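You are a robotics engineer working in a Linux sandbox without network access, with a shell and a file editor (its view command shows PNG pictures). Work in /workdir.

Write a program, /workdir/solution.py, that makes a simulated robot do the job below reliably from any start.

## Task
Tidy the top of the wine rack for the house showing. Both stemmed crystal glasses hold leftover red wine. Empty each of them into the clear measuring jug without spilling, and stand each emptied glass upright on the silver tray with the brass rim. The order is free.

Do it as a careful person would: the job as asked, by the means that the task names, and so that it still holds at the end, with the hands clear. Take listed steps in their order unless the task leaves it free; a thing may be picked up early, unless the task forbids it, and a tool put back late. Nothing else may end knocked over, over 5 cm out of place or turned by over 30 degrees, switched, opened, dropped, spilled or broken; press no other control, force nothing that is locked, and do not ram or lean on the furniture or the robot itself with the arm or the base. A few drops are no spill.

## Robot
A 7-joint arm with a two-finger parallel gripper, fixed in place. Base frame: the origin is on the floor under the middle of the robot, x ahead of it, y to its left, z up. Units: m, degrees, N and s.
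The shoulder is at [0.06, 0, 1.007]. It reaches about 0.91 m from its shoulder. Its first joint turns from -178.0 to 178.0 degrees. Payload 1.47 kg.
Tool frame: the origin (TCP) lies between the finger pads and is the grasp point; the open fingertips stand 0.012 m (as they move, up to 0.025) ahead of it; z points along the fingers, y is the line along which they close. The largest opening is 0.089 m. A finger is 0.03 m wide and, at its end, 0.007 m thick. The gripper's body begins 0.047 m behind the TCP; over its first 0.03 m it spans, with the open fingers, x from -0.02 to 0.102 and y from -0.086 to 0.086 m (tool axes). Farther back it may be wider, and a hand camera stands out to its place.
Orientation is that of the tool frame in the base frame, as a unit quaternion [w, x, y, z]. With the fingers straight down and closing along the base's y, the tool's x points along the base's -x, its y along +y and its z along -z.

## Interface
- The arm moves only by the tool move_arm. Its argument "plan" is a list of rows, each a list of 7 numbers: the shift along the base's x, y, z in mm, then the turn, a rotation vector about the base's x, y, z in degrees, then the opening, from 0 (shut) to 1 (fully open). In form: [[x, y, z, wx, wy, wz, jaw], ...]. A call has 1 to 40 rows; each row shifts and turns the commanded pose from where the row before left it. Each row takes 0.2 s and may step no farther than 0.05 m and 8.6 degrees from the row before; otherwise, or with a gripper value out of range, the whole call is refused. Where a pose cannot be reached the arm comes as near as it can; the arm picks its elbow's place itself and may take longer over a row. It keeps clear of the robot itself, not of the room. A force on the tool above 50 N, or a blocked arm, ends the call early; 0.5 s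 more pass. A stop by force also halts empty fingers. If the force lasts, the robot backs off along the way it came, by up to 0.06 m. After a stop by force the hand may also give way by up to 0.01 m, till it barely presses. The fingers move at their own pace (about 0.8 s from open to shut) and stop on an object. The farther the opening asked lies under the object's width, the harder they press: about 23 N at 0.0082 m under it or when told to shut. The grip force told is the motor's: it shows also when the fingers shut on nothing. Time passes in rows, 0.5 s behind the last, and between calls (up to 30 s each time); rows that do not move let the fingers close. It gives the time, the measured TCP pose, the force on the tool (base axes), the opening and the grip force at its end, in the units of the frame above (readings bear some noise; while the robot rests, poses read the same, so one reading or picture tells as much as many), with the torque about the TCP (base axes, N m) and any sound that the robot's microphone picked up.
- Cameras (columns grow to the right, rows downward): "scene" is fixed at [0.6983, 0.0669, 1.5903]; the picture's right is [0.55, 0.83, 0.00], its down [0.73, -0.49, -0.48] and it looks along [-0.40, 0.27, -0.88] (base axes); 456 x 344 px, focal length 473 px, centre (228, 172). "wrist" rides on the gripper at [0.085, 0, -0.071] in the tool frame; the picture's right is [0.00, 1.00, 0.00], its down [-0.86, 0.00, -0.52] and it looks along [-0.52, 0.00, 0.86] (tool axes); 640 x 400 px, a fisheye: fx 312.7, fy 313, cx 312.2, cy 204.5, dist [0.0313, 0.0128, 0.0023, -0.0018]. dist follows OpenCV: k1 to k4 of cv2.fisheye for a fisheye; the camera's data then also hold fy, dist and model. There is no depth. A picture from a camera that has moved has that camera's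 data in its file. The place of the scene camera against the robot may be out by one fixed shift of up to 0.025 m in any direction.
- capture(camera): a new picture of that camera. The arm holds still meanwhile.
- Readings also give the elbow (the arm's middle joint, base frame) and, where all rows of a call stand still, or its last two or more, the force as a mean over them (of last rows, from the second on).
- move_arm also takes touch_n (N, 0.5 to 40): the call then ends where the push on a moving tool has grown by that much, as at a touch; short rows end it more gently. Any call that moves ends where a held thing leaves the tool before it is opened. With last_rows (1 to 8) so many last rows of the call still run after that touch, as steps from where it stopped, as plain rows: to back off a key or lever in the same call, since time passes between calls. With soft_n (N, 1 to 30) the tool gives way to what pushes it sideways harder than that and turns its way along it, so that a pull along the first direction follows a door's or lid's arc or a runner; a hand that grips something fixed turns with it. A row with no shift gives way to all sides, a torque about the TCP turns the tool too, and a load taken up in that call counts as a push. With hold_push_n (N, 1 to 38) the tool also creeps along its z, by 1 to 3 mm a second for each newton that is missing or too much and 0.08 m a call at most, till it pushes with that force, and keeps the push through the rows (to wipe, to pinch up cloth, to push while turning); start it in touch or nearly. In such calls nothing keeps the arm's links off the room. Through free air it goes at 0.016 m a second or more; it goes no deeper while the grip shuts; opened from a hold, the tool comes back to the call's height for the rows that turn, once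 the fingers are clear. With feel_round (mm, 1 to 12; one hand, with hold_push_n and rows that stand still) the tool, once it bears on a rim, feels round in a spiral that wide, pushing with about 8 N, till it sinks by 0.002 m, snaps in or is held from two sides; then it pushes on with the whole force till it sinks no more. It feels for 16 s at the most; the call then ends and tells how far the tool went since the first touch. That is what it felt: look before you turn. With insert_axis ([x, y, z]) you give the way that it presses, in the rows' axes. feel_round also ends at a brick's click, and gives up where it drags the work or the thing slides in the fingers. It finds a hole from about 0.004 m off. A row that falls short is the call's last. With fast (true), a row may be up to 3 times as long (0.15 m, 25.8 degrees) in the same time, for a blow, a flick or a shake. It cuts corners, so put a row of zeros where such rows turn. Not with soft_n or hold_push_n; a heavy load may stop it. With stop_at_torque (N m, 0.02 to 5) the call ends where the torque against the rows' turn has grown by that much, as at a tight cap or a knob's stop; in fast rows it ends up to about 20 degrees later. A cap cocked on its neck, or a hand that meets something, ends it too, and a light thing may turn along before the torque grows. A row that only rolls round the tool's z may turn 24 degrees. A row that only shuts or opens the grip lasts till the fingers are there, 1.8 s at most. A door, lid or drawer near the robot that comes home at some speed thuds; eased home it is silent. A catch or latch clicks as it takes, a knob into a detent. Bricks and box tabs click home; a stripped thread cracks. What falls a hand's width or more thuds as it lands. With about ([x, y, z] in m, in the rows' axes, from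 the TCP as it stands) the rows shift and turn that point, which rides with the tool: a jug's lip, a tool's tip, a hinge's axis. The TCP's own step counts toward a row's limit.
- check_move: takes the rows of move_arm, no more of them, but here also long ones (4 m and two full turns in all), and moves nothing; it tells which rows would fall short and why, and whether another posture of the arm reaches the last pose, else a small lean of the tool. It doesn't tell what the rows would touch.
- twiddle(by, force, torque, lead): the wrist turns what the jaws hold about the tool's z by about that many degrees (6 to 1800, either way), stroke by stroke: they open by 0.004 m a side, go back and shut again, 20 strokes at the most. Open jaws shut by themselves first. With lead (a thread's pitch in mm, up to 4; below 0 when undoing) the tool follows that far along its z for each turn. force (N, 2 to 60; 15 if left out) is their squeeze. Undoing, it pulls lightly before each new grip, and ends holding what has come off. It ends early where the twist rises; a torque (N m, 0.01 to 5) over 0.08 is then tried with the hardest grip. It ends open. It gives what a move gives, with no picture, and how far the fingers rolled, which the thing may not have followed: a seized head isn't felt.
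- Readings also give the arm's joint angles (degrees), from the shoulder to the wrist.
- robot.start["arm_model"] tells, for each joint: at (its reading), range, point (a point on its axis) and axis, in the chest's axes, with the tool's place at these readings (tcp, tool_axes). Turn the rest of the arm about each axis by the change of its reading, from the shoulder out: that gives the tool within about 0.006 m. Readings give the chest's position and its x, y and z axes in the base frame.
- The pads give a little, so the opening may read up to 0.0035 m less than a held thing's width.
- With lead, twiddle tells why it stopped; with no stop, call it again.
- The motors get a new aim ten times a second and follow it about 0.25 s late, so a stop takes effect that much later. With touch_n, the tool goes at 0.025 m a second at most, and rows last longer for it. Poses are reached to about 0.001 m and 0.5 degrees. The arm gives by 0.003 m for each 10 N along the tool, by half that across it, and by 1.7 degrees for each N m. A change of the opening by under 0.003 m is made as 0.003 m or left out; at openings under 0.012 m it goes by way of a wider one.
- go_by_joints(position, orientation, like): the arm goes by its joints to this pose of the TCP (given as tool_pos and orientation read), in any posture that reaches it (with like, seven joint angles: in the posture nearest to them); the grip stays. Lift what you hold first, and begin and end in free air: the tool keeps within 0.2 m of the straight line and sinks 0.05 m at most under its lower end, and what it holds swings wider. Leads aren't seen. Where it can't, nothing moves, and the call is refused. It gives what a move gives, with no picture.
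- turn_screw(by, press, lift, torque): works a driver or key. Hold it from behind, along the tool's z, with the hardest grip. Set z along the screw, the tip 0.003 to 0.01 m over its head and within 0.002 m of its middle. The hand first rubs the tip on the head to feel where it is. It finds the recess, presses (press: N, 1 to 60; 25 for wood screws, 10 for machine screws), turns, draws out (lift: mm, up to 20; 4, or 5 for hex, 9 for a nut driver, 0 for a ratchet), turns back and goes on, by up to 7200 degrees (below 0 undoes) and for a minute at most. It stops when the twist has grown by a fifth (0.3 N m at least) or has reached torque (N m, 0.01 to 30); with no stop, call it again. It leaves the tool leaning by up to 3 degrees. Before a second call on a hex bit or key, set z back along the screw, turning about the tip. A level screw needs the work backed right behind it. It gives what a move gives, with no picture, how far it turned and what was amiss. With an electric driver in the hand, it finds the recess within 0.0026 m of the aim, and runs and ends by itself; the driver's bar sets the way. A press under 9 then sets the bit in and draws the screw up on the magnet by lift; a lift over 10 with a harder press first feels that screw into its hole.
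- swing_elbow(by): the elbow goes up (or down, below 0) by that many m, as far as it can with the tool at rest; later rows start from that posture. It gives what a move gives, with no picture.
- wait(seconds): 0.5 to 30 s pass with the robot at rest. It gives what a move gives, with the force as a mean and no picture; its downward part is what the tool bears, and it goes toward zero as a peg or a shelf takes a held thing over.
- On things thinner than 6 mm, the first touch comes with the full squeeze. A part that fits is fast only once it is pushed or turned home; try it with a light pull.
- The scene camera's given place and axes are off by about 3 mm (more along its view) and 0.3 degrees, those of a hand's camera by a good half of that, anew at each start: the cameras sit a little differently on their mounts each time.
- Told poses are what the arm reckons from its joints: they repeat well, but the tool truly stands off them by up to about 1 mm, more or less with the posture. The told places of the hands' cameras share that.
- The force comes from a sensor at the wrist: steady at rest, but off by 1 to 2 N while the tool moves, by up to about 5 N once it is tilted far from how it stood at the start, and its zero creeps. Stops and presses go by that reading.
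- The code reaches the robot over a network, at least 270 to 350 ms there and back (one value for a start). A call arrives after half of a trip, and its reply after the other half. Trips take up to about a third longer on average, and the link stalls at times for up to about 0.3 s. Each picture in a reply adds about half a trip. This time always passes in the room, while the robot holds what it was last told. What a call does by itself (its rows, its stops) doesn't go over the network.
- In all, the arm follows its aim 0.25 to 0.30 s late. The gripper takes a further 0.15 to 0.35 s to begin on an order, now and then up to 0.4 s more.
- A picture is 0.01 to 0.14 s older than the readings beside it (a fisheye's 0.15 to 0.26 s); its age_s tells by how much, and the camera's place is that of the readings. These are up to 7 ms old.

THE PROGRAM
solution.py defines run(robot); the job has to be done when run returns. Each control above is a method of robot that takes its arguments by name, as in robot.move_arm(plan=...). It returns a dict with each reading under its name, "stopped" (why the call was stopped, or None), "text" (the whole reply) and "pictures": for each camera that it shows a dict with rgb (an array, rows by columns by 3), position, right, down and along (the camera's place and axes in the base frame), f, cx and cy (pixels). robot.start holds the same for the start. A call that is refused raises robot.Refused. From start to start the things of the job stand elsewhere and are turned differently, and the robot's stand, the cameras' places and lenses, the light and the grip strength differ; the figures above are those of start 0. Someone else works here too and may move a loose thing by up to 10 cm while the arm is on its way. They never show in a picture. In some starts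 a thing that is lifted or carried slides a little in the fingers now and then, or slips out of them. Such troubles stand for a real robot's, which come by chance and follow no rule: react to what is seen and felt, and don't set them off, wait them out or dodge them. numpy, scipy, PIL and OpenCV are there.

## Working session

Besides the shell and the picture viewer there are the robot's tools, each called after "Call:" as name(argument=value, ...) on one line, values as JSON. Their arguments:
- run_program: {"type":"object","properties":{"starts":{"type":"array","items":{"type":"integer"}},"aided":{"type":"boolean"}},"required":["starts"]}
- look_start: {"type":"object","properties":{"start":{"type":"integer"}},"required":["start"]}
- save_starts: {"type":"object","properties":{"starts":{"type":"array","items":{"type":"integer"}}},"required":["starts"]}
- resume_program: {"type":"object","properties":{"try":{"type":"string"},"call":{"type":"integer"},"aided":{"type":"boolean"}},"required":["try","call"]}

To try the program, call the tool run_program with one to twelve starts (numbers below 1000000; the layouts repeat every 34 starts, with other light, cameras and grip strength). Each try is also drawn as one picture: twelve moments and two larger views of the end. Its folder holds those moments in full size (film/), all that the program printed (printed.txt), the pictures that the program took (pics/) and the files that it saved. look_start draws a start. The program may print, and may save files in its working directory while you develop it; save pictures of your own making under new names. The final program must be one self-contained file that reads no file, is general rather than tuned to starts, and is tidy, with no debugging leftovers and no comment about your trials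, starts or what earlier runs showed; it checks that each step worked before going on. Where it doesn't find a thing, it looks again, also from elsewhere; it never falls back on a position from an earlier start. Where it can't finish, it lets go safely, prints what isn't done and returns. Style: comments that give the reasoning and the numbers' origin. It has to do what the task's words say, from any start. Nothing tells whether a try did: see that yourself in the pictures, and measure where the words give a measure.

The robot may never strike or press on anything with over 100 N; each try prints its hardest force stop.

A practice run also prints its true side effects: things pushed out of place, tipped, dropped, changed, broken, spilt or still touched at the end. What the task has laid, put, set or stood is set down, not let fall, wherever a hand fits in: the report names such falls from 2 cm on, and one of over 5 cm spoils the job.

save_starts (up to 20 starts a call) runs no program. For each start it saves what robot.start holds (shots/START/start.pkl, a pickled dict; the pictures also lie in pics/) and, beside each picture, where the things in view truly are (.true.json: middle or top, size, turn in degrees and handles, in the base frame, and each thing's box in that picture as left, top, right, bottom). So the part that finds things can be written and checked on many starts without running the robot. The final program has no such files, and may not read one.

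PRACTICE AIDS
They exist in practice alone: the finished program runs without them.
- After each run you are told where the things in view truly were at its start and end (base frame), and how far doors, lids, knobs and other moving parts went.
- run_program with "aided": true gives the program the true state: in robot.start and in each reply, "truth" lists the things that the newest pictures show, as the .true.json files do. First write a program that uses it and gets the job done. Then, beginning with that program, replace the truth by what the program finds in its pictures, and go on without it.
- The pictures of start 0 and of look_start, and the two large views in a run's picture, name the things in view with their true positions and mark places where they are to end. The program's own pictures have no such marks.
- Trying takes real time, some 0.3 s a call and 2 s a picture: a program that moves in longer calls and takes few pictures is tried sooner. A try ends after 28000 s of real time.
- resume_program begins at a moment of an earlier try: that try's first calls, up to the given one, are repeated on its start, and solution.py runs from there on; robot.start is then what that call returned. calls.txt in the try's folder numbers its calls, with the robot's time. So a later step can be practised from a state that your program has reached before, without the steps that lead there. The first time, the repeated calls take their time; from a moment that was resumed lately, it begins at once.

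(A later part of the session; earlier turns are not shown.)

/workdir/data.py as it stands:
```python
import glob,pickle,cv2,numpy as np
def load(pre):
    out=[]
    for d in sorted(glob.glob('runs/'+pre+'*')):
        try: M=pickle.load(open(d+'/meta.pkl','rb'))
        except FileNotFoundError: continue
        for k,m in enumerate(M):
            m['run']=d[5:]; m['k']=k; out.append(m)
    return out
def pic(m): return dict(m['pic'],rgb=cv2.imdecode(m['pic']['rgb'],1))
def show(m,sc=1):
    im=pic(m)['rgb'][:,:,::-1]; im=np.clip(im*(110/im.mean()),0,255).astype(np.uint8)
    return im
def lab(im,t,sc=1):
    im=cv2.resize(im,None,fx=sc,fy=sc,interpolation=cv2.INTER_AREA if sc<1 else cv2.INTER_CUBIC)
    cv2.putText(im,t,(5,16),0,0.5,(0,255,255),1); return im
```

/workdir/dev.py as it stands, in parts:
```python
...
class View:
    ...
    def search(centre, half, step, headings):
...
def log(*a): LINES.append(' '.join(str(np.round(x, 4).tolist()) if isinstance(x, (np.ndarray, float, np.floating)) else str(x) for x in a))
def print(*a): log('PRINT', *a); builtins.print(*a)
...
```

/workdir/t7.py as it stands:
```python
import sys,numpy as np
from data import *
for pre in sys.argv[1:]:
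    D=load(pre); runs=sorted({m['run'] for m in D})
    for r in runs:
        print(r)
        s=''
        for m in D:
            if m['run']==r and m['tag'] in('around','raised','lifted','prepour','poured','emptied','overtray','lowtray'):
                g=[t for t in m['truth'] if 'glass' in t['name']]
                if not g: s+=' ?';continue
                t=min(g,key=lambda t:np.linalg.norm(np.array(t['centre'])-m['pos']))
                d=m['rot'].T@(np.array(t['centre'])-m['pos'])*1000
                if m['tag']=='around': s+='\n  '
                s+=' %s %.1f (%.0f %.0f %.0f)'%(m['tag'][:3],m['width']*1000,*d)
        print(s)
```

View /workdir/v/a.png

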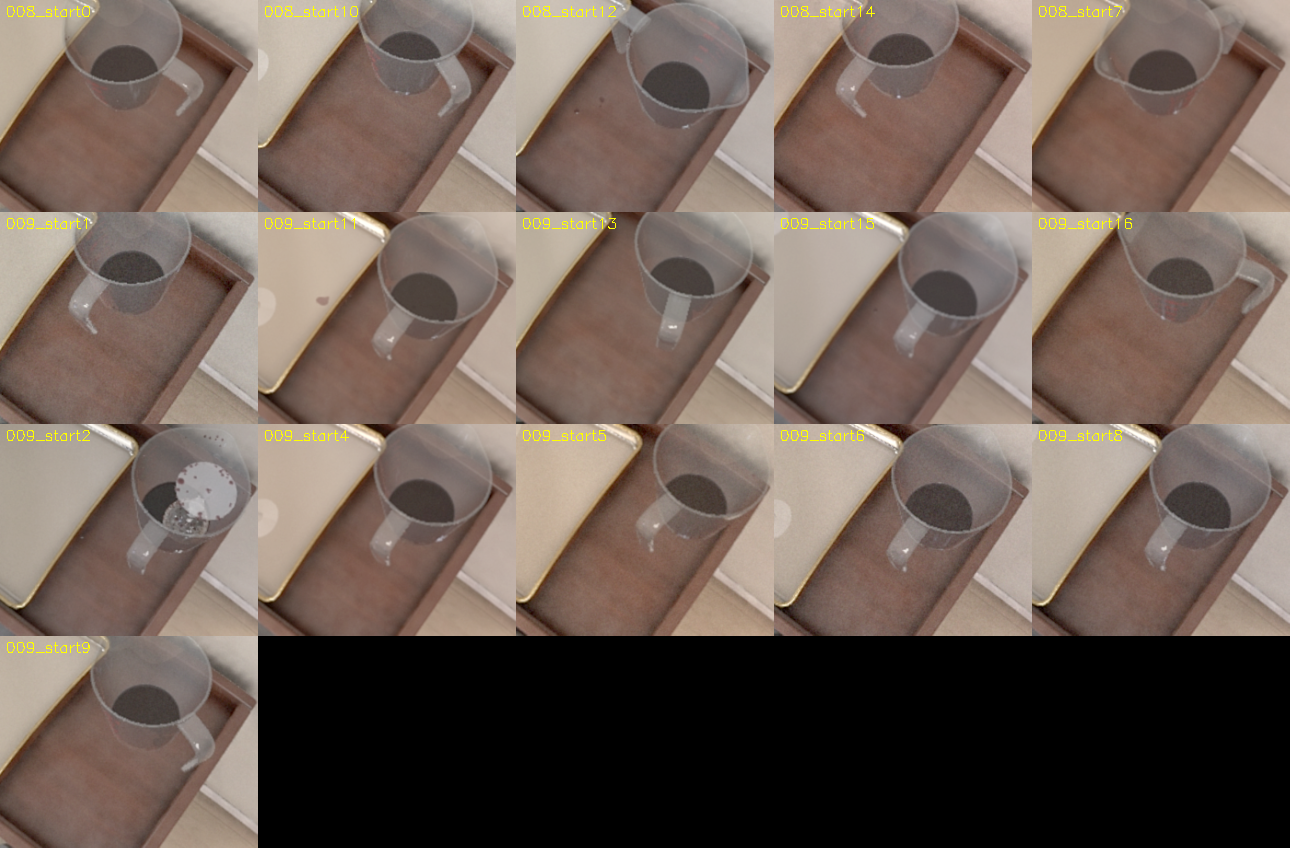

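```bash
cd /workdir && cat > lg3.py <<'EOF'
import sys,glob,re,numpy as np
for d in sorted(glob.glob('runs/'+sys.argv[1]+'*')):
    try: L=open(d+'/log.txt').read().split('\n')
    except: continue
    o=d[5:]; ref=None; last=None
    for l in L:
        if l.startswith('PRINT') and 'Both' not in l: o+=' <<'+l[-32:]+'>>'
        m=re.search(r' t([\d.]+) .*\] ([\d.]+) ([\d.]+) \[.*\] HELD (\[.*\]) (\d+)',l)
        if not m: continue
        t,w,f=map(float,m.groups()[:3]); c=np.array(eval(m.group(4))); tilt=int(m.group(5))
        if w>0.07: ref=None; continue
        up=np.array([.906,0,-.423]); fw=np.array([.423,0,.906])
        if ref is None: ref=c; t0=t; o+='\n    grip t%d w%d f%d:'%(t,w*1e4,f); last=c; k=0; lw=w; continue
        k+=1
        if np.linalg.norm(c-last)>2.3 or abs(w-lw)>0.0005: o+=' [call%d +%ds up%d fw%d w%d f%d tilt%d]'%(k,t-t0,round((c-ref)@up),round((c-ref)@fw),w*1e4,f,tilt); last=c; lw=w
    print(o)
EOF
python3 lg3.py 014 | grep -v ':$'; python3 lg3.py 013_start0 | grep -v ':$';  python3 lg3.py 013_start2 | grep -v ':$'
```

```text
014_start1
    grip t31 w581 f20: [call6 +39s up7 fw2 w559 f14 tilt2] [call7 +48s up9 fw1 w544 f12 tilt6]
    grip t118 w588 f21: [call3 +14s up1 fw0 w581 f19 tilt24] [call8 +50s up3 fw3 w562 f16 tilt2]
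014_start11
    grip t31 w575 f27: [call6 +39s up9 fw2 w512 f5 tilt7] [call8 +54s up11 fw7 w496 f1 tilt1]
    grip t116 w584 f22: [call6 +36s up1 fw2 w571 f25 tilt2] [call7 +44s up3 fw4 w565 f23 tilt1]
014_start17
014_start18
014_start19
014_start2
    grip t31 w580 f20: [call1 +4s up-11 fw-5 w589 f23 tilt3] [call3 +16s up-12 fw-7 w589 f23 tilt27] [call4 +24s up-14 fw-5 w589 f24 tilt64]
    grip t115 w589 f25: [call1 +3s up2 fw1 w580 f23 tilt1] [call3 +14s up0 fw-1 w580 f23 tilt25] [call4 +22s up3 fw0 w568 f15 tilt66] [call5 +27s up7 fw2 w557 f15 tilt3] <<he glass has slid in the fingers>>
    grip t184 w580 f21: [call2 +9s up1 fw0 w573 f17 tilt1]
014_start20
014_start21
014_start22
    grip t31 w580 f21: [call1 +3s up-13 fw-1 w588 f24 tilt3] <<he glass has slid in the fingers>>
    grip t74 w580 f22: [call1 +3s up-21 fw-10 w588 f25 tilt4] <<he glass has slid in the fingers>>
    grip t117 w577 f22: [call6 +38s up2 fw1 w572 f16 tilt1] [call8 +53s up3 fw1 w567 f16 tilt2]
    grip t201 w588 f27: [call2 +8s up-4 fw-1 w595 f25 tilt1]
014_start3
    grip t32 w588 f21: [call1 +4s up-4 fw-1 w595 f23 tilt1] [call6 +39s up-2 fw2 w588 f21 tilt2]
014_start5
014_start6
    grip t30 w581 f27: [call1 +4s up-4 fw0 w592 f28 tilt1] [call7 +48s up-3 fw2 w581 f27 tilt1]
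013_start0
    grip t27 w580 f22: [call1 +4s up-5 fw0 w592 f22 tilt1] [call6 +36s up1 fw2 w569 f21 tilt2]
    grip t108 w580 f22: [call1 +4s up3 fw0 w569 f21 tilt2] [call3 +13s up8 fw0 w556 f12 tilt26] <<he glass has slid in the fingers>>
    grip t167 w583 f22: <<onger stand where they were seen>> [call5 +24s up2 fw1 w576 f20 tilt1]
    grip t228 w583 f17: <<onger stand where they were seen>>
    grip t291 w583 f23: [call1 +4s up2 fw1 w576 f21 tilt1] <<onger stand where they were seen>>
    grip t353 w583 f22: <<onger stand where they were seen>> [call5 +24s up1 fw0 w576 f21 tilt1]
    grip t416 w580 f22: <<onger stand where they were seen>>
    grip t480 w576 f18: [call2 +8s up-6 fw-6 w592 f21 tilt8] [call7 +45s up-5 fw-3 w583 f20 tilt16]
013_start2
    grip t27 w580 f20: [call3 +15s up4 fw-1 w568 f17 tilt25] [call5 +29s up1 fw0 w568 f17 tilt115] [call6 +37s up4 fw-1 w568 f17 tilt2] [call7 +45s up9 fw1 w536 f9 tilt6] [call8 +51s up13 fw5 w499 f0 tilt0] <<e glass is no longer in the hand>>
    grip t107 w589 f22: <<onger stand where they were seen>>
    grip t165 w589 f22: <<onger stand where they were seen>>
    grip t224 w584 f22: <<onger stand where they were seen>>
    grip t283 w589 f22: <<onger stand where they were seen>>
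    grip t342 w584 f22: <<onger stand where they were seen>>
    grip t401 w575 f21: [call3 +14s up3 fw-1 w568 f15 tilt26] <<onger stand where they were seen>>
    grip t460 w589 f22: [call1 +4s up-5 fw1 w600 f25 tilt1] [call3 +14s up-4 fw2 w589 f23 tilt26] <<onger stand where they were seen>>
    grip t520 w589 f25: <<onger stand where they were seen>>
    grip t580 w584 f22: <<onger stand where they were seen>>
    grip t636 w589 f22: [call4 +18s up1 fw0 w575 f20 tilt1] <<onger stand where they were seen>>
    grip t695 w575 f22: [call3 +13s up4 fw-1 w564 f14 tilt26] <<onger stand where they were seen>>
    grip t752 w589 f24: <<onger stand where they were seen>>
    grip t812 w584 f22: [call3 +15s up2 fw1 w575 f19 tilt25] <<onger stand where they were seen>> <<1; glasses not found upright: 0.>>
```

```bash
cd /workdir && python3 t7.py 010 2>/dev/null | cut -c1-260; for s in 11 1 5 6; do echo == $s; grep -v LOOK runs/010_start$s/log.txt | cut -c1-260 | sed -n '7,14p'; done
```

```text
010_start0

   aro 82.1 (-33 -1 20) rai 59.9 (-33 0 20) lif 59.2 (-34 0 20) pre 59.2 (-33 -0 21) pou 59.2 (-34 -1 20) emp 59.2 (-32 0 20) ove 59.2 (-32 -0 21) low 59.2 (-33 0 21)
   aro 82.1 (-33 0 19) rai 60.5 (-33 1 19) lif 60.5 (-33 -0 20) pre 60.5 (-33 -0 19) pou 60.5 (-33 -1 19) emp 60.5 (-32 1 20) ove 60.5 (-32 1 19) low 60.5 (-32 1 19)
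010_start1

   aro 82.1 (-33 0 19) rai 59.2 (-59 -0 33) lif 59.2 (-62 -1 35) pre 58.8 (-65 -3 22) pou 59.2 (-66 -3 22) emp 59.2 (-65 -3 22) ove 59.2 (-66 -3 21) low 59.2 (-65 -3 22)
   aro 81.8 (-33 -0 19) rai 60.3 (-33 0 20) lif 60.3 (-33 0 20) pre 60.3 (-33 -1 20) pou 60.3 (-33 -0 20) emp 60.3 (-32 -1 20) ove 59.9 (-34 -1 19) low 59.9 (-33 -1 19)
010_start10

   aro 81.9 (-33 -0 20) rai 59.5 (-34 0 20) lif 59.5 (-33 0 20) pre 59.5 (-33 0 21) pou 59.5 (-33 1 20) emp 58.8 (-35 3 22) ove 58.8 (-35 5 22) low 58.8 (-36 5 23)
   aro 81.9 (-33 -0 20) rai 60.3 (-34 0 20) lif 60.3 (-34 0 19) pre 60.1 (-35 1 20) pou 59.3 (-34 -0 20) emp 59.3 (-34 0 20) ove 59.3 (-34 0 19) low 59.3 (-34 -0 20)
010_start11

   aro 81.9 (-33 0 20) rai 59.2 (-33 -1 22)
010_start2

   aro 82.1 (-33 -1 20) rai 60.5 (-33 -0 20) lif 60.5 (-33 -0 19) pre 59.1 (-35 -1 19) pou 59.1 (-36 -1 20) emp 59.1 (-34 -1 20) ove 59.1 (-34 -1 20) low 59.1 (-33 -0 20)
   aro 81.7 (-33 0 20) rai 60.5 (-33 -0 20) lif 60.0 (-35 2 20) pre 60.0 (-36 1 21) pou 60.0 (-35 2 20) emp 60.0 (-34 2 20) ove 60.0 (-34 2 21) low 59.6 (-35 4 20)
010_start3

   aro 81.9 (-33 1 20) rai 60.1 (-33 1 20) lif 60.1 (-33 1 20) pre 60.1 (-32 0 20) pou 60.1 (-32 0 19) emp 60.1 (-32 1 20) ove 60.1 (-34 1 19) low 59.5 (-33 -0 20)
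   aro 81.9 (-33 0 20) rai 60.3 (-32 1 19) lif 60.3 (-33 1 19) pre 60.3 (-33 0 20) pou 59.5 (-31 1 21) emp 58.8 (-30 2 22) ove 58.8 (-33 4 22) low 58.8 (-33 5 22)
010_start5

   aro 81.9 (-33 -0 19) rai 60.5 (-34 0 20) lif 60.5 (-33 0 20) pre 60.5 (-32 0 20) pou 60.5 (-33 -1 19) emp 60.5 (-32 1 20) ove 60.5 (-31 2 20) low 60.5 (-33 3 20)
   aro 81.5 (-33 0 20) rai 59.7 (-55 -0 35) lif 59.7 (-55 -1 35) pre 59.7 (-55 -1 35) pre 59.7 (-55 -0 35) pou 59.7 (-54 -1 35) emp 59.3 (-53 1 37) ove 59.3 (-54 1 37) low 59.3 (-54 1 38)
010_start6

   aro 81.9 (-33 0 20) rai 60.5 (-33 1 20) lif 60.5 (-34 1 20) pre 59.5 (-34 -1 20) pou 59.5 (-34 0 20) emp 59.5 (-33 1 20) ove 59.5 (-35 0 20) low 59.5 (-34 0 20)
   aro 81.9 (-33 -1 20) rai 60.9 (-50 0 29) lif 59.8 (-52 1 29) pre 59.8 (-52 1 29) pou 59.8 (-52 1 29) emp 59.8 (-52 1 29) ove 59.8 (-52 1 29) low 59.8 (-51 1 30)
== 11
   t22.3 None [0.5003, 0.1897, 0.8427] [24.0, 34.9, -29.6, 111.1, 70.0, 93.3, -150.1] [-0.5, 0.3, 0.1] [-0.03, -0.05, -0.05] 0.0592 27.8 [('mean force', [-0.61, 0.27, 0.07])]
ease [-0.00191342  0.0046194   0.        ]
   t26.6 None [0.4983, 0.1949, 0.8825] [26.3, 29.6, -31.7, 112.3, 68.6, 94.2, -146.1] [-0.3, 0.0, -1.8] [0.0, -0.02, -0.05] 0.0592 27.4 []
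None
   t29.1 stopped in row 6: the held thing left the tool; the commanded pose is now the measured one [0.4983, 0.1952, 0.9456] [26.9, 21.9, -32.4, 111.8, 65.6, 95.8, -138.7] [-0.9, 0.1, 0.4] [-0.01, -0.04, -0.12] 0.0483 0.8 [('stopped in row 6', 'the held thing 
TROUBLE a move was cut short: stopped in row 6: the held thing left the tool; the commanded pose is now the measured one
== 1
   t22.0 None [0.5169, 0.1495, 0.8421] [15.9, 34.5, -26.2, 110.7, 68.8, 92.0, -149.2] [0.9, -0.4, 0.1] [0.01, 0.06, 0.07] 0.0599 25.8 [('mean force', [0.78, -0.35, 0.17])]
ease [0. 0. 0.]
   t26.1 None [0.5164, 0.1496, 0.8818] [16.4, 28.9, -26.8, 111.7, 66.7, 92.6, -145.5] [0.3, 0.0, -1.9] [0.01, 0.03, 0.04] 0.0592 25.9 []
None
   t29.9 None [0.5172, 0.1482, 1.0124] [18.0, 15.7, -29.4, 108.1, 62.3, 98.5, -131.1] [0.5, -0.4, -1.5] [-0.03, 0.03, 0.05] 0.0592 25.4 []
pour 61.90717103658922 0.06400000000000003 [(25, 151), (32, 127), (40, 67), (48, 64), (55, 58), (62, 55), (70, 55), (78, 52), (85, 52), (92, 49), (100, 49), (108, 46), (115, 46)]
   t35.8 None [0.4961, 0.3381, 1.015] [37.2, -3.8, -9.7, 130.3, 87.0, 39.5, -86.1] [0.9, -0.6, -1.2] [-0.04, 0.04, 0.13] 0.0588 24.4 []
   t45.2 None [0.5441, 0.3268, 0.9651] [20.6, 32.7, -13.9, 101.8, 86.4, 95.0, -24.6] [0.4, -0.1, -1.0] [-0.07, -0.08, 0.05] 0.0588 24.2 []
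== 5
   t22.1 None [0.5303, 0.0891, 0.8422] [0.1, 32.2, -16.3, 111.5, 64.9, 87.6, -148.2] [0.7, 1.4, 0.3] [-0.13, 0.08, 0.17] 0.0605 27.8 [('mean force', [0.62, 1.48, 0.43])]
ease [0.005 0.    0.   ]
   t26.5 None [0.5354, 0.0893, 0.8817] [0.1, 27.7, -16.4, 111.4, 63.9, 89.0, -143.7] [0.9, 1.6, -1.8] [-0.09, 0.11, 0.14] 0.0605 27.6 []
None
   t30.4 None [0.5354, 0.089, 1.0128] [-0.6, 15.1, -16.6, 107.5, 60.3, 96.3, -129.6] [1.1, 1.3, -1.9] [-0.06, 0.12, 0.17] 0.0605 27.8 []
pour 62.47628775452747 0.06400000000000003 [(25, 151), (32, 127), (40, 67), (48, 64), (55, 58), (62, 55), (70, 55), (78, 52), (85, 52), (92, 49), (100, 49), (108, 46), (115, 46)]
   t36.4 None [0.5943, 0.2698, 1.0145] [15.8, 9.2, -3.5, 114.9, 77.6, 53.4, -85.3] [1.0, 0.9, -1.0] [-0.17, 0.12, 0.1] 0.0605 28.4 []
   t45.8 None [0.6432, 0.2591, 0.9654] [2.2, 50.0, -1.8, 72.5, 77.4, 99.5, -14.5] [1.7, 1.7, -2.2] [0.08, 0.06, 0.31] 0.0605 27.2 []
== 6
   t21.8 None [0.4974, 0.1212, 0.843] [14.4, 31.0, -28.0, 116.4, 67.3, 91.4, -151.8] [0.1, -1.9, -4.9] [0.76, 0.17, -0.02] 0.0605 28.3 [('mean force', [-0.13, -1.95, -4.72])]
ease [0.00353553 0.00353553 0.        ]
   t26.0 None [0.5011, 0.1247, 0.8817] [16.7, 26.5, -30.3, 116.2, 66.2, 93.0, -147.5] [-0.3, -2.0, -7.0] [0.8, 0.15, -0.03] 0.0605 27.8 []
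None
   t29.8 None [0.5012, 0.1249, 1.012] [17.0, 11.9, -31.0, 113.0, 60.7, 97.7, -132.0] [-0.3, -2.0, -6.8] [0.77, 0.14, -0.03] 0.0605 27.8 []
pour 66.81988281481127 0.06400000000000003 [(25, 151), (32, 127), (40, 67), (48, 64), (55, 58), (62, 55), (70, 55), (78, 52), (85, 52), (92, 49), (100, 49), (108, 46), (115, 46)]
   t35.5 None [0.5363, 0.2901, 1.0151] [31.4, 1.9, -15.7, 123.7, 78.3, 53.4, -87.2] [-0.3, -0.9, -6.4] [0.65, -0.13, 0.03] 0.0595 26.2 []
   t44.9 None [0.5848, 0.2844, 0.965] [15.2, 43.1, -16.0, 85.6, 83.1, 105.4, -20.8] [-0.3, -2.8, -7.6] [0.88, 0.31, -0.11] 0.0595 26.2 []
```

```bash
cd /workdir && cat src_aided/y_test.py | head -60; for s in 11 1 5; do echo == $s; cut -c1-200 runs/011_start$s/log.txt | head -40; done
```

```text
import pickle
LINES = []
def print(*a): LINES.append(a)
H = 0.095
ASK = 0.049
def run(robot):
    arm = Arm(robot)
    arm.log = lambda o: None
    def glass(o, near):
        g = [t for t in o['truth'] if 'glass' in t['name']]
        return min(g, key=lambda t: np.linalg.norm(np.array(t['centre']) - near)) if g else None
    def rep(tag):
        o = arm.last
        t = glass(o, arm.pos)
        d = (np.array(t['centre']) - arm.pos) * 1000
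        print(tag, 't%.1f z%.3f w%.1f F%.1f fz%.1f' % (o['t'], arm.pos[2], o['width'] * 1000, o['grasp_force'], o['ft_force'][2]), 'rel %.0f %.0f %.0f' % (d @ level(heading), d @ level(heading + 90), d[2]), 'tilt', t['tilt'], o['stopped'] and o['stopped'][:60])
    try:
        rot = tool_axes(60, 60)
        arm.jump(np.array([0.4, 0.2, 1.12]), rot)
        o = robot.capture(camera='wrist')
        g = [np.array(t['centre']) for t in o['truth'] if 'glass' in t['name']]
        c = min(g, key=lambda c: c @ level(135))
        heading = arm.azimuth(c) + 80
        rot = tool_axes(heading, 25)
        for rep_ in range(3):
            pos = at(c, TOP_Z + H) - SET_BACK * level(heading)
            arm.jaw = OPENING / FULL_OPENING
            arm.go((pos + 0.12 * UP, rot)); arm.go((pos, rot), speed=0.08)
            robot.capture(camera='wrist')
            arm.grip(ASK); rep('grip')
            for k in range(1, 9):
                arm.follow(line((arm.pos, rot), (pos + 0.02 * k * UP, rot), 0.05)); rep('lift')
            for k in range(8):
                arm.follow(line((arm.pos, rot), (pos + 0.16 * UP + 0.05 * (k % 2 == 0) * level(heading), rot), 0.05)); rep('carry')
            arm.go((pos + 0.03 * UP, rot)); rep('down')
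            arm.follow([(pos + (0.03 - 0.002 * k) * UP, rot) for k in range(1, 25)], touch_n=3); rep('set')
            arm.grip(OPENING)
            c = np.array(glass(robot.capture(camera='wrist'), arm.pos)['centre'])
    except Trouble as e:
        print('TROUBLE', e)
    finally:
        open('log.txt', 'w').write('\n'.join(' '.join(map(str, l)) for l in LINES))
== 11
grip t12.8 z0.831 w57.5 F22.1 fz0.3 rel 4 1 -27 tilt 0 None
lift t14.8 z0.850 w57.5 F23.0 fz-2.1 rel 5 0 -27 tilt 0 None
lift t16.7 z0.870 w57.5 F22.9 fz-1.9 rel 4 0 -27 tilt 0 None
lift t18.6 z0.890 w57.5 F22.0 fz-2.0 rel 4 0 -27 tilt 0 None
lift t20.5 z0.910 w57.5 F22.5 fz-2.0 rel 4 -0 -26 tilt 0 None
lift t22.4 z0.931 w57.5 F22.4 fz-1.9 rel 4 0 -27 tilt 0 None
lift t24.4 z0.950 w57.5 F22.3 fz-2.0 rel 4 0 -27 tilt 0 None
lift t26.3 z0.970 w57.5 F22.6 fz-1.9 rel 4 0 -27 tilt 0 None
lift t28.2 z0.990 w57.5 F22.1 fz-1.8 rel 4 0 -27 tilt 0 None
carry t30.9 z0.991 w57.5 F22.6 fz-1.8 rel 4 0 -27 tilt 0 None
carry t33.6 z0.990 w57.5 F22.2 fz-1.7 rel 4 -0 -27 tilt 0 None
carry t36.3 z0.990 w57.5 F22.2 fz-1.7 rel 4 1 -27 tilt 0 None
carry t39.0 z0.990 w57.5 F22.3 fz-1.5 rel 4 1 -27 tilt 0 None
carry t41.8 z0.990 w57.5 F23.3 fz-1.7 rel 4 -0 -27 tilt 0 None
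carry t44.5 z0.990 w57.5 F22.6 fz-1.6 rel 4 0 -27 tilt 0 None
carry t47.2 z0.991 w57.5 F22.0 fz-1.6 rel 4 0 -27 tilt 0 None
carry t50.0 z0.990 w57.5 F22.9 fz-1.3 rel 4 -0 -27 tilt 0 None
down t52.5 z0.860 w57.5 F22.5 fz-1.5 rel 4 0 -26 tilt 0 None
set t56.7 z0.831 w57.5 F22.7 fz-0.2 rel 5 1 -27 tilt 0 stopped in row 17: the force on the tool changed by as much 
grip t68.6 z0.830 w57.5 F27.7 fz0.3 rel 4 0 -26 tilt 0 None
lift t70.5 z0.850 w57.5 F27.6 fz-1.4 rel 4 0 -26 tilt 1 None
lift t72.5 z0.870 w57.5 F27.1 fz-1.4 rel 4 0 -26 tilt 0 None
lift t74.4 z0.889 w57.5 F27.8 fz-1.5 rel 4 -1 -26 tilt 1 None
lift t76.3 z0.910 w57.5 F27.6 fz-1.6 rel 5 -0 -26 tilt 0 None
lift t78.2 z0.930 w57.5 F27.4 fz-1.5 rel 4 -1 -26 tilt 1 None
lift t80.1 z0.950 w57.5 F27.6 fz-1.5 rel 5 -0 -26 tilt 1 None
lift t82.0 z0.970 w57.5 F27.4 fz-1.3 rel 4 0 -26 tilt 0 None
lift t83.9 z0.990 w57.5 F27.8 fz-1.3 rel 5 -1 -26 tilt 1 None
carry t86.6 z0.990 w57.5 F27.1 fz-1.3 rel 5 -1 -27 tilt 0 None
carry t89.3 z0.990 w57.5 F28.2 fz-1.5 rel 5 0 -27 tilt 0 None
carry t92.0 z0.990 w55.6 F23.3 fz-1.4 rel 5 1 -22 tilt 3 None
carry t94.8 z0.990 w55.6 F23.0 fz-1.5 rel 5 0 -22 tilt 3 None
carry t97.5 z0.990 w55.6 F23.2 fz-1.3 rel 5 1 -21 tilt 3 None
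carry t100.2 z0.990 w55.6 F23.5 fz-1.2 rel 5 0 -21 tilt 2 None
carry t102.9 z0.990 w55.6 F23.1 fz-1.4 rel 4 0 -21 tilt 3 None
carry t105.6 z0.990 w55.6 F22.8 fz-1.5 rel 5 -0 -22 tilt 3 None
down t108.2 z0.860 w55.6 F23.2 fz-1.4 rel 5 0 -22 tilt 3 None
set t112.9 z0.827 w55.6 F23.1 fz-0.6 rel 5 1 -22 tilt 2 stopped in row 19: the force on the tool changed by as much 
grip t124.8 z0.829 w56.7 F27.7 fz0.4 rel 4 -0 -25 tilt 0 None
lift t126.7 z0.850 w56.7 F27.2 fz-1.5 rel 5 -0 -25 tilt 1 None
== 1
grip t12.6 z0.831 w58.1 F22.2 fz0.8 rel 4 -0 -27 tilt 0 None
lift t14.4 z0.850 w58.1 F22.1 fz-1.7 rel 4 0 -27 tilt 1 None
lift t16.3 z0.870 w58.1 F22.0 fz-1.8 rel 4 -0 -27 tilt 1 None
lift t18.2 z0.890 w58.1 F21.4 fz-1.5 rel 4 -0 -26 tilt 0 None
lift t20.1 z0.910 w58.1 F22.0 fz-1.5 rel 5 0 -26 tilt 0 None
lift t22.0 z0.930 w58.1 F21.5 fz-1.4 rel 4 -1 -27 tilt 1 None
lift t23.9 z0.950 w58.1 F21.4 fz-1.8 rel 5 -0 -27 tilt 0 None
lift t25.8 z0.970 w58.1 F21.7 fz-2.0 rel 5 -0 -27 tilt 1 None
lift t27.6 z0.991 w58.1 F21.7 fz-1.7 rel 5 0 -27 tilt 0 None
carry t30.3 z0.990 w58.1 F22.3 fz-1.6 rel 4 0 -27 tilt 0 None
carry t33.0 z0.990 w58.1 F21.9 fz-1.6 rel 4 0 -27 tilt 1 None
carry t35.7 z0.990 w58.1 F22.4 fz-1.6 rel 5 -0 -27 tilt 0 None
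carry t38.4 z0.990 w58.1 F22.0 fz-1.7 rel 5 0 -26 tilt 0 None
carry t41.1 z0.990 w58.1 F22.3 fz-1.5 rel 4 -0 -27 tilt 1 None
carry t43.8 z0.990 w58.1 F21.2 fz-1.5 rel 5 -0 -26 tilt 1 None
carry t46.5 z0.990 w58.1 F21.5 fz-1.5 rel 4 -1 -27 tilt 1 None
carry t49.1 z0.991 w58.1 F21.8 fz-1.9 rel 4 -0 -27 tilt 1 None
down t51.6 z0.859 w58.1 F21.5 fz-1.6 rel 4 -0 -27 tilt 0 None
set t56.0 z0.831 w58.1 F21.5 fz0.5 rel 4 -0 -27 tilt 0 stopped in row 17: the force on the tool changed by as much 
grip t67.7 z0.830 w58.1 F22.9 fz-0.1 rel 4 -0 -26 tilt 0 None
lift t69.6 z0.850 w58.1 F23.1 fz-1.7 rel 4 -1 -26 tilt 1 None
lift t71.5 z0.869 w58.1 F23.2 fz-1.6 rel 4 -0 -26 tilt 1 None
lift t73.4 z0.890 w58.1 F22.8 fz-2.0 rel 5 0 -26 tilt 1 None
lift t75.3 z0.911 w58.1 F23.5 fz-2.0 rel 4 -0 -26 tilt 1 None
lift t77.2 z0.930 w58.1 F23.6 fz-1.9 rel 5 -0 -26 tilt 0 None
lift t79.1 z0.950 w58.1 F22.7 fz-1.6 rel 4 -1 -26 tilt 1 None
lift t81.0 z0.970 w58.1 F23.4 fz-1.9 rel 4 -1 -26 tilt 0 None
lift t82.9 z0.990 w58.1 F22.7 fz-1.8 rel 4 -1 -26 tilt 0 None
carry t85.5 z0.990 w58.1 F23.0 fz-1.8 rel 4 -1 -26 tilt 0 None
carry t88.2 z0.990 w58.1 F23.1 fz-1.8 rel 4 -0 -26 tilt 0 None
carry t90.9 z0.990 w58.1 F23.2 fz-2.0 rel 4 0 -26 tilt 1 None
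carry t93.6 z0.990 w57.0 F20.9 fz-1.7 rel 5 -0 -24 tilt 1 None
carry t96.3 z0.990 w57.0 F21.3 fz-1.9 rel 5 0 -24 tilt 1 None
carry t99.0 z0.990 w55.9 F15.6 fz-1.9 rel 5 0 -23 tilt 3 None
carry t101.7 z0.991 w55.9 F15.6 fz-1.6 rel 5 0 -24 tilt 2 None
carry t104.4 z0.990 w55.9 F15.2 fz-1.7 rel 5 -0 -23 tilt 2 None
down t106.9 z0.859 w55.9 F15.6 fz-1.6 rel 6 -0 -23 tilt 2 None
set t111.4 z0.828 w55.9 F15.6 fz0.0 rel 6 -0 -23 tilt 2 stopped in row 18: the force on the tool changed by as much 
grip t122.5 z0.829 w57.0 F19.9 fz0.0 rel 4 -0 -25 tilt 0 None
lift t124.4 z0.851 w57.0 F19.0 fz-1.7 rel 4 0 -25 tilt 0 None
== 5
grip t13.2 z0.831 w58.1 F23.0 fz1.1 rel 4 0 -27 tilt 0 None
lift t15.1 z0.850 w59.3 F6.7 fz-1.6 rel 3 1 -31 tilt 2 None
lift t17.1 z0.870 w59.3 F27.0 fz-1.5 rel 3 1 -32 tilt 2 None
lift t19.0 z0.890 w59.3 F26.3 fz-1.6 rel 3 1 -31 tilt 1 None
lift t21.0 z0.910 w59.3 F25.9 fz-1.5 rel 3 1 -32 tilt 2 None
lift t22.9 z0.930 w59.3 F25.9 fz-1.9 rel 3 1 -32 tilt 2 None
lift t24.9 z0.951 w59.3 F26.8 fz-1.7 rel 4 1 -32 tilt 2 None
lift t26.9 z0.970 w59.3 F26.1 fz-1.5 rel 3 1 -31 tilt 2 None
lift t28.9 z0.990 w59.3 F26.4 fz-1.6 rel 3 1 -31 tilt 2 None
carry t31.5 z0.990 w59.3 F26.2 fz-1.6 rel 4 1 -31 tilt 2 None
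carry t34.2 z0.990 w59.3 F26.5 fz-1.5 rel 3 1 -31 tilt 2 None
carry t36.9 z0.990 w59.3 F25.9 fz-1.5 rel 3 1 -32 tilt 1 None
carry t39.7 z0.990 w59.3 F26.3 fz-1.5 rel 4 1 -31 tilt 2 None
carry t42.5 z0.990 w59.3 F26.6 fz-1.2 rel 4 1 -31 tilt 2 None
carry t45.1 z0.989 w59.3 F25.9 fz-1.4 rel 3 1 -31 tilt 1 None
carry t47.8 z0.991 w59.3 F26.0 fz-1.7 rel 4 1 -32 tilt 2 None
carry t50.6 z0.990 w59.3 F25.8 fz-1.5 rel 3 1 -32 tilt 2 None
down t53.1 z0.860 w58.5 F24.4 fz-1.3 rel 4 1 -31 tilt 2 None
set t56.9 z0.836 w58.5 F25.0 fz0.1 rel 5 1 -31 tilt 2 stopped in row 15: the force on the tool changed by as much 
grip t68.4 z0.830 w57.3 F27.4 fz0.4 rel 3 -1 -26 tilt 0 None
lift t70.3 z0.850 w57.3 F27.4 fz-1.7 rel 2 -0 -26 tilt 0 None
lift t72.3 z0.870 w57.3 F27.7 fz-1.8 rel 3 0 -26 tilt 1 None
lift t74.2 z0.889 w57.3 F28.0 fz-1.7 rel 4 -0 -26 tilt 0 None
lift t76.1 z0.910 w57.3 F27.5 fz-1.5 rel 3 -0 -26 tilt 0 None
lift t78.2 z0.930 w57.3 F27.3 fz-1.6 rel 3 -0 -26 tilt 0 None
lift t80.1 z0.950 w57.3 F27.6 fz-1.6 rel 3 -1 -26 tilt 0 None
lift t82.1 z0.970 w57.3 F27.3 fz-1.7 rel 3 0 -27 tilt 0 None
lift t84.0 z0.990 w57.3 F27.7 fz-1.7 rel 3 -0 -26 tilt 1 None
carry t86.8 z0.990 w57.3 F27.6 fz-1.5 rel 3 -1 -26 tilt 0 None
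carry t89.5 z0.990 w57.3 F27.2 fz-1.7 rel 3 -0 -26 tilt 0 None
carry t92.4 z0.989 w57.3 F27.6 fz-1.5 rel 3 -1 -26 tilt 0 None
carry t95.1 z0.990 w57.3 F27.5 fz-1.6 rel 3 -1 -26 tilt 0 None
carry t97.8 z0.990 w57.3 F27.8 fz-1.7 rel 3 -0 -26 tilt 0 None
carry t100.6 z0.990 w57.3 F27.7 fz-2.2 rel 3 -1 -26 tilt 0 None
carry t103.2 z0.990 w57.3 F27.6 fz-1.5 rel 3 0 -26 tilt 0 None
carry t106.0 z0.991 w57.3 F28.0 fz-1.7 rel 3 -0 -27 tilt 0 None
down t108.5 z0.860 w57.3 F27.6 fz-1.5 rel 3 0 -27 tilt 0 None
set t112.8 z0.831 w57.3 F27.5 fz0.2 rel 2 -1 -26 tilt 0 stopped in row 17: the force on the tool changed by as much 
grip t124.6 z0.830 w57.3 F27.3 fz0.4 rel 4 -0 -26 tilt 0 None
lift t126.5 z0.851 w57.3 F27.9 fz-1.7 rel 4 0 -26 tilt 1 None
```

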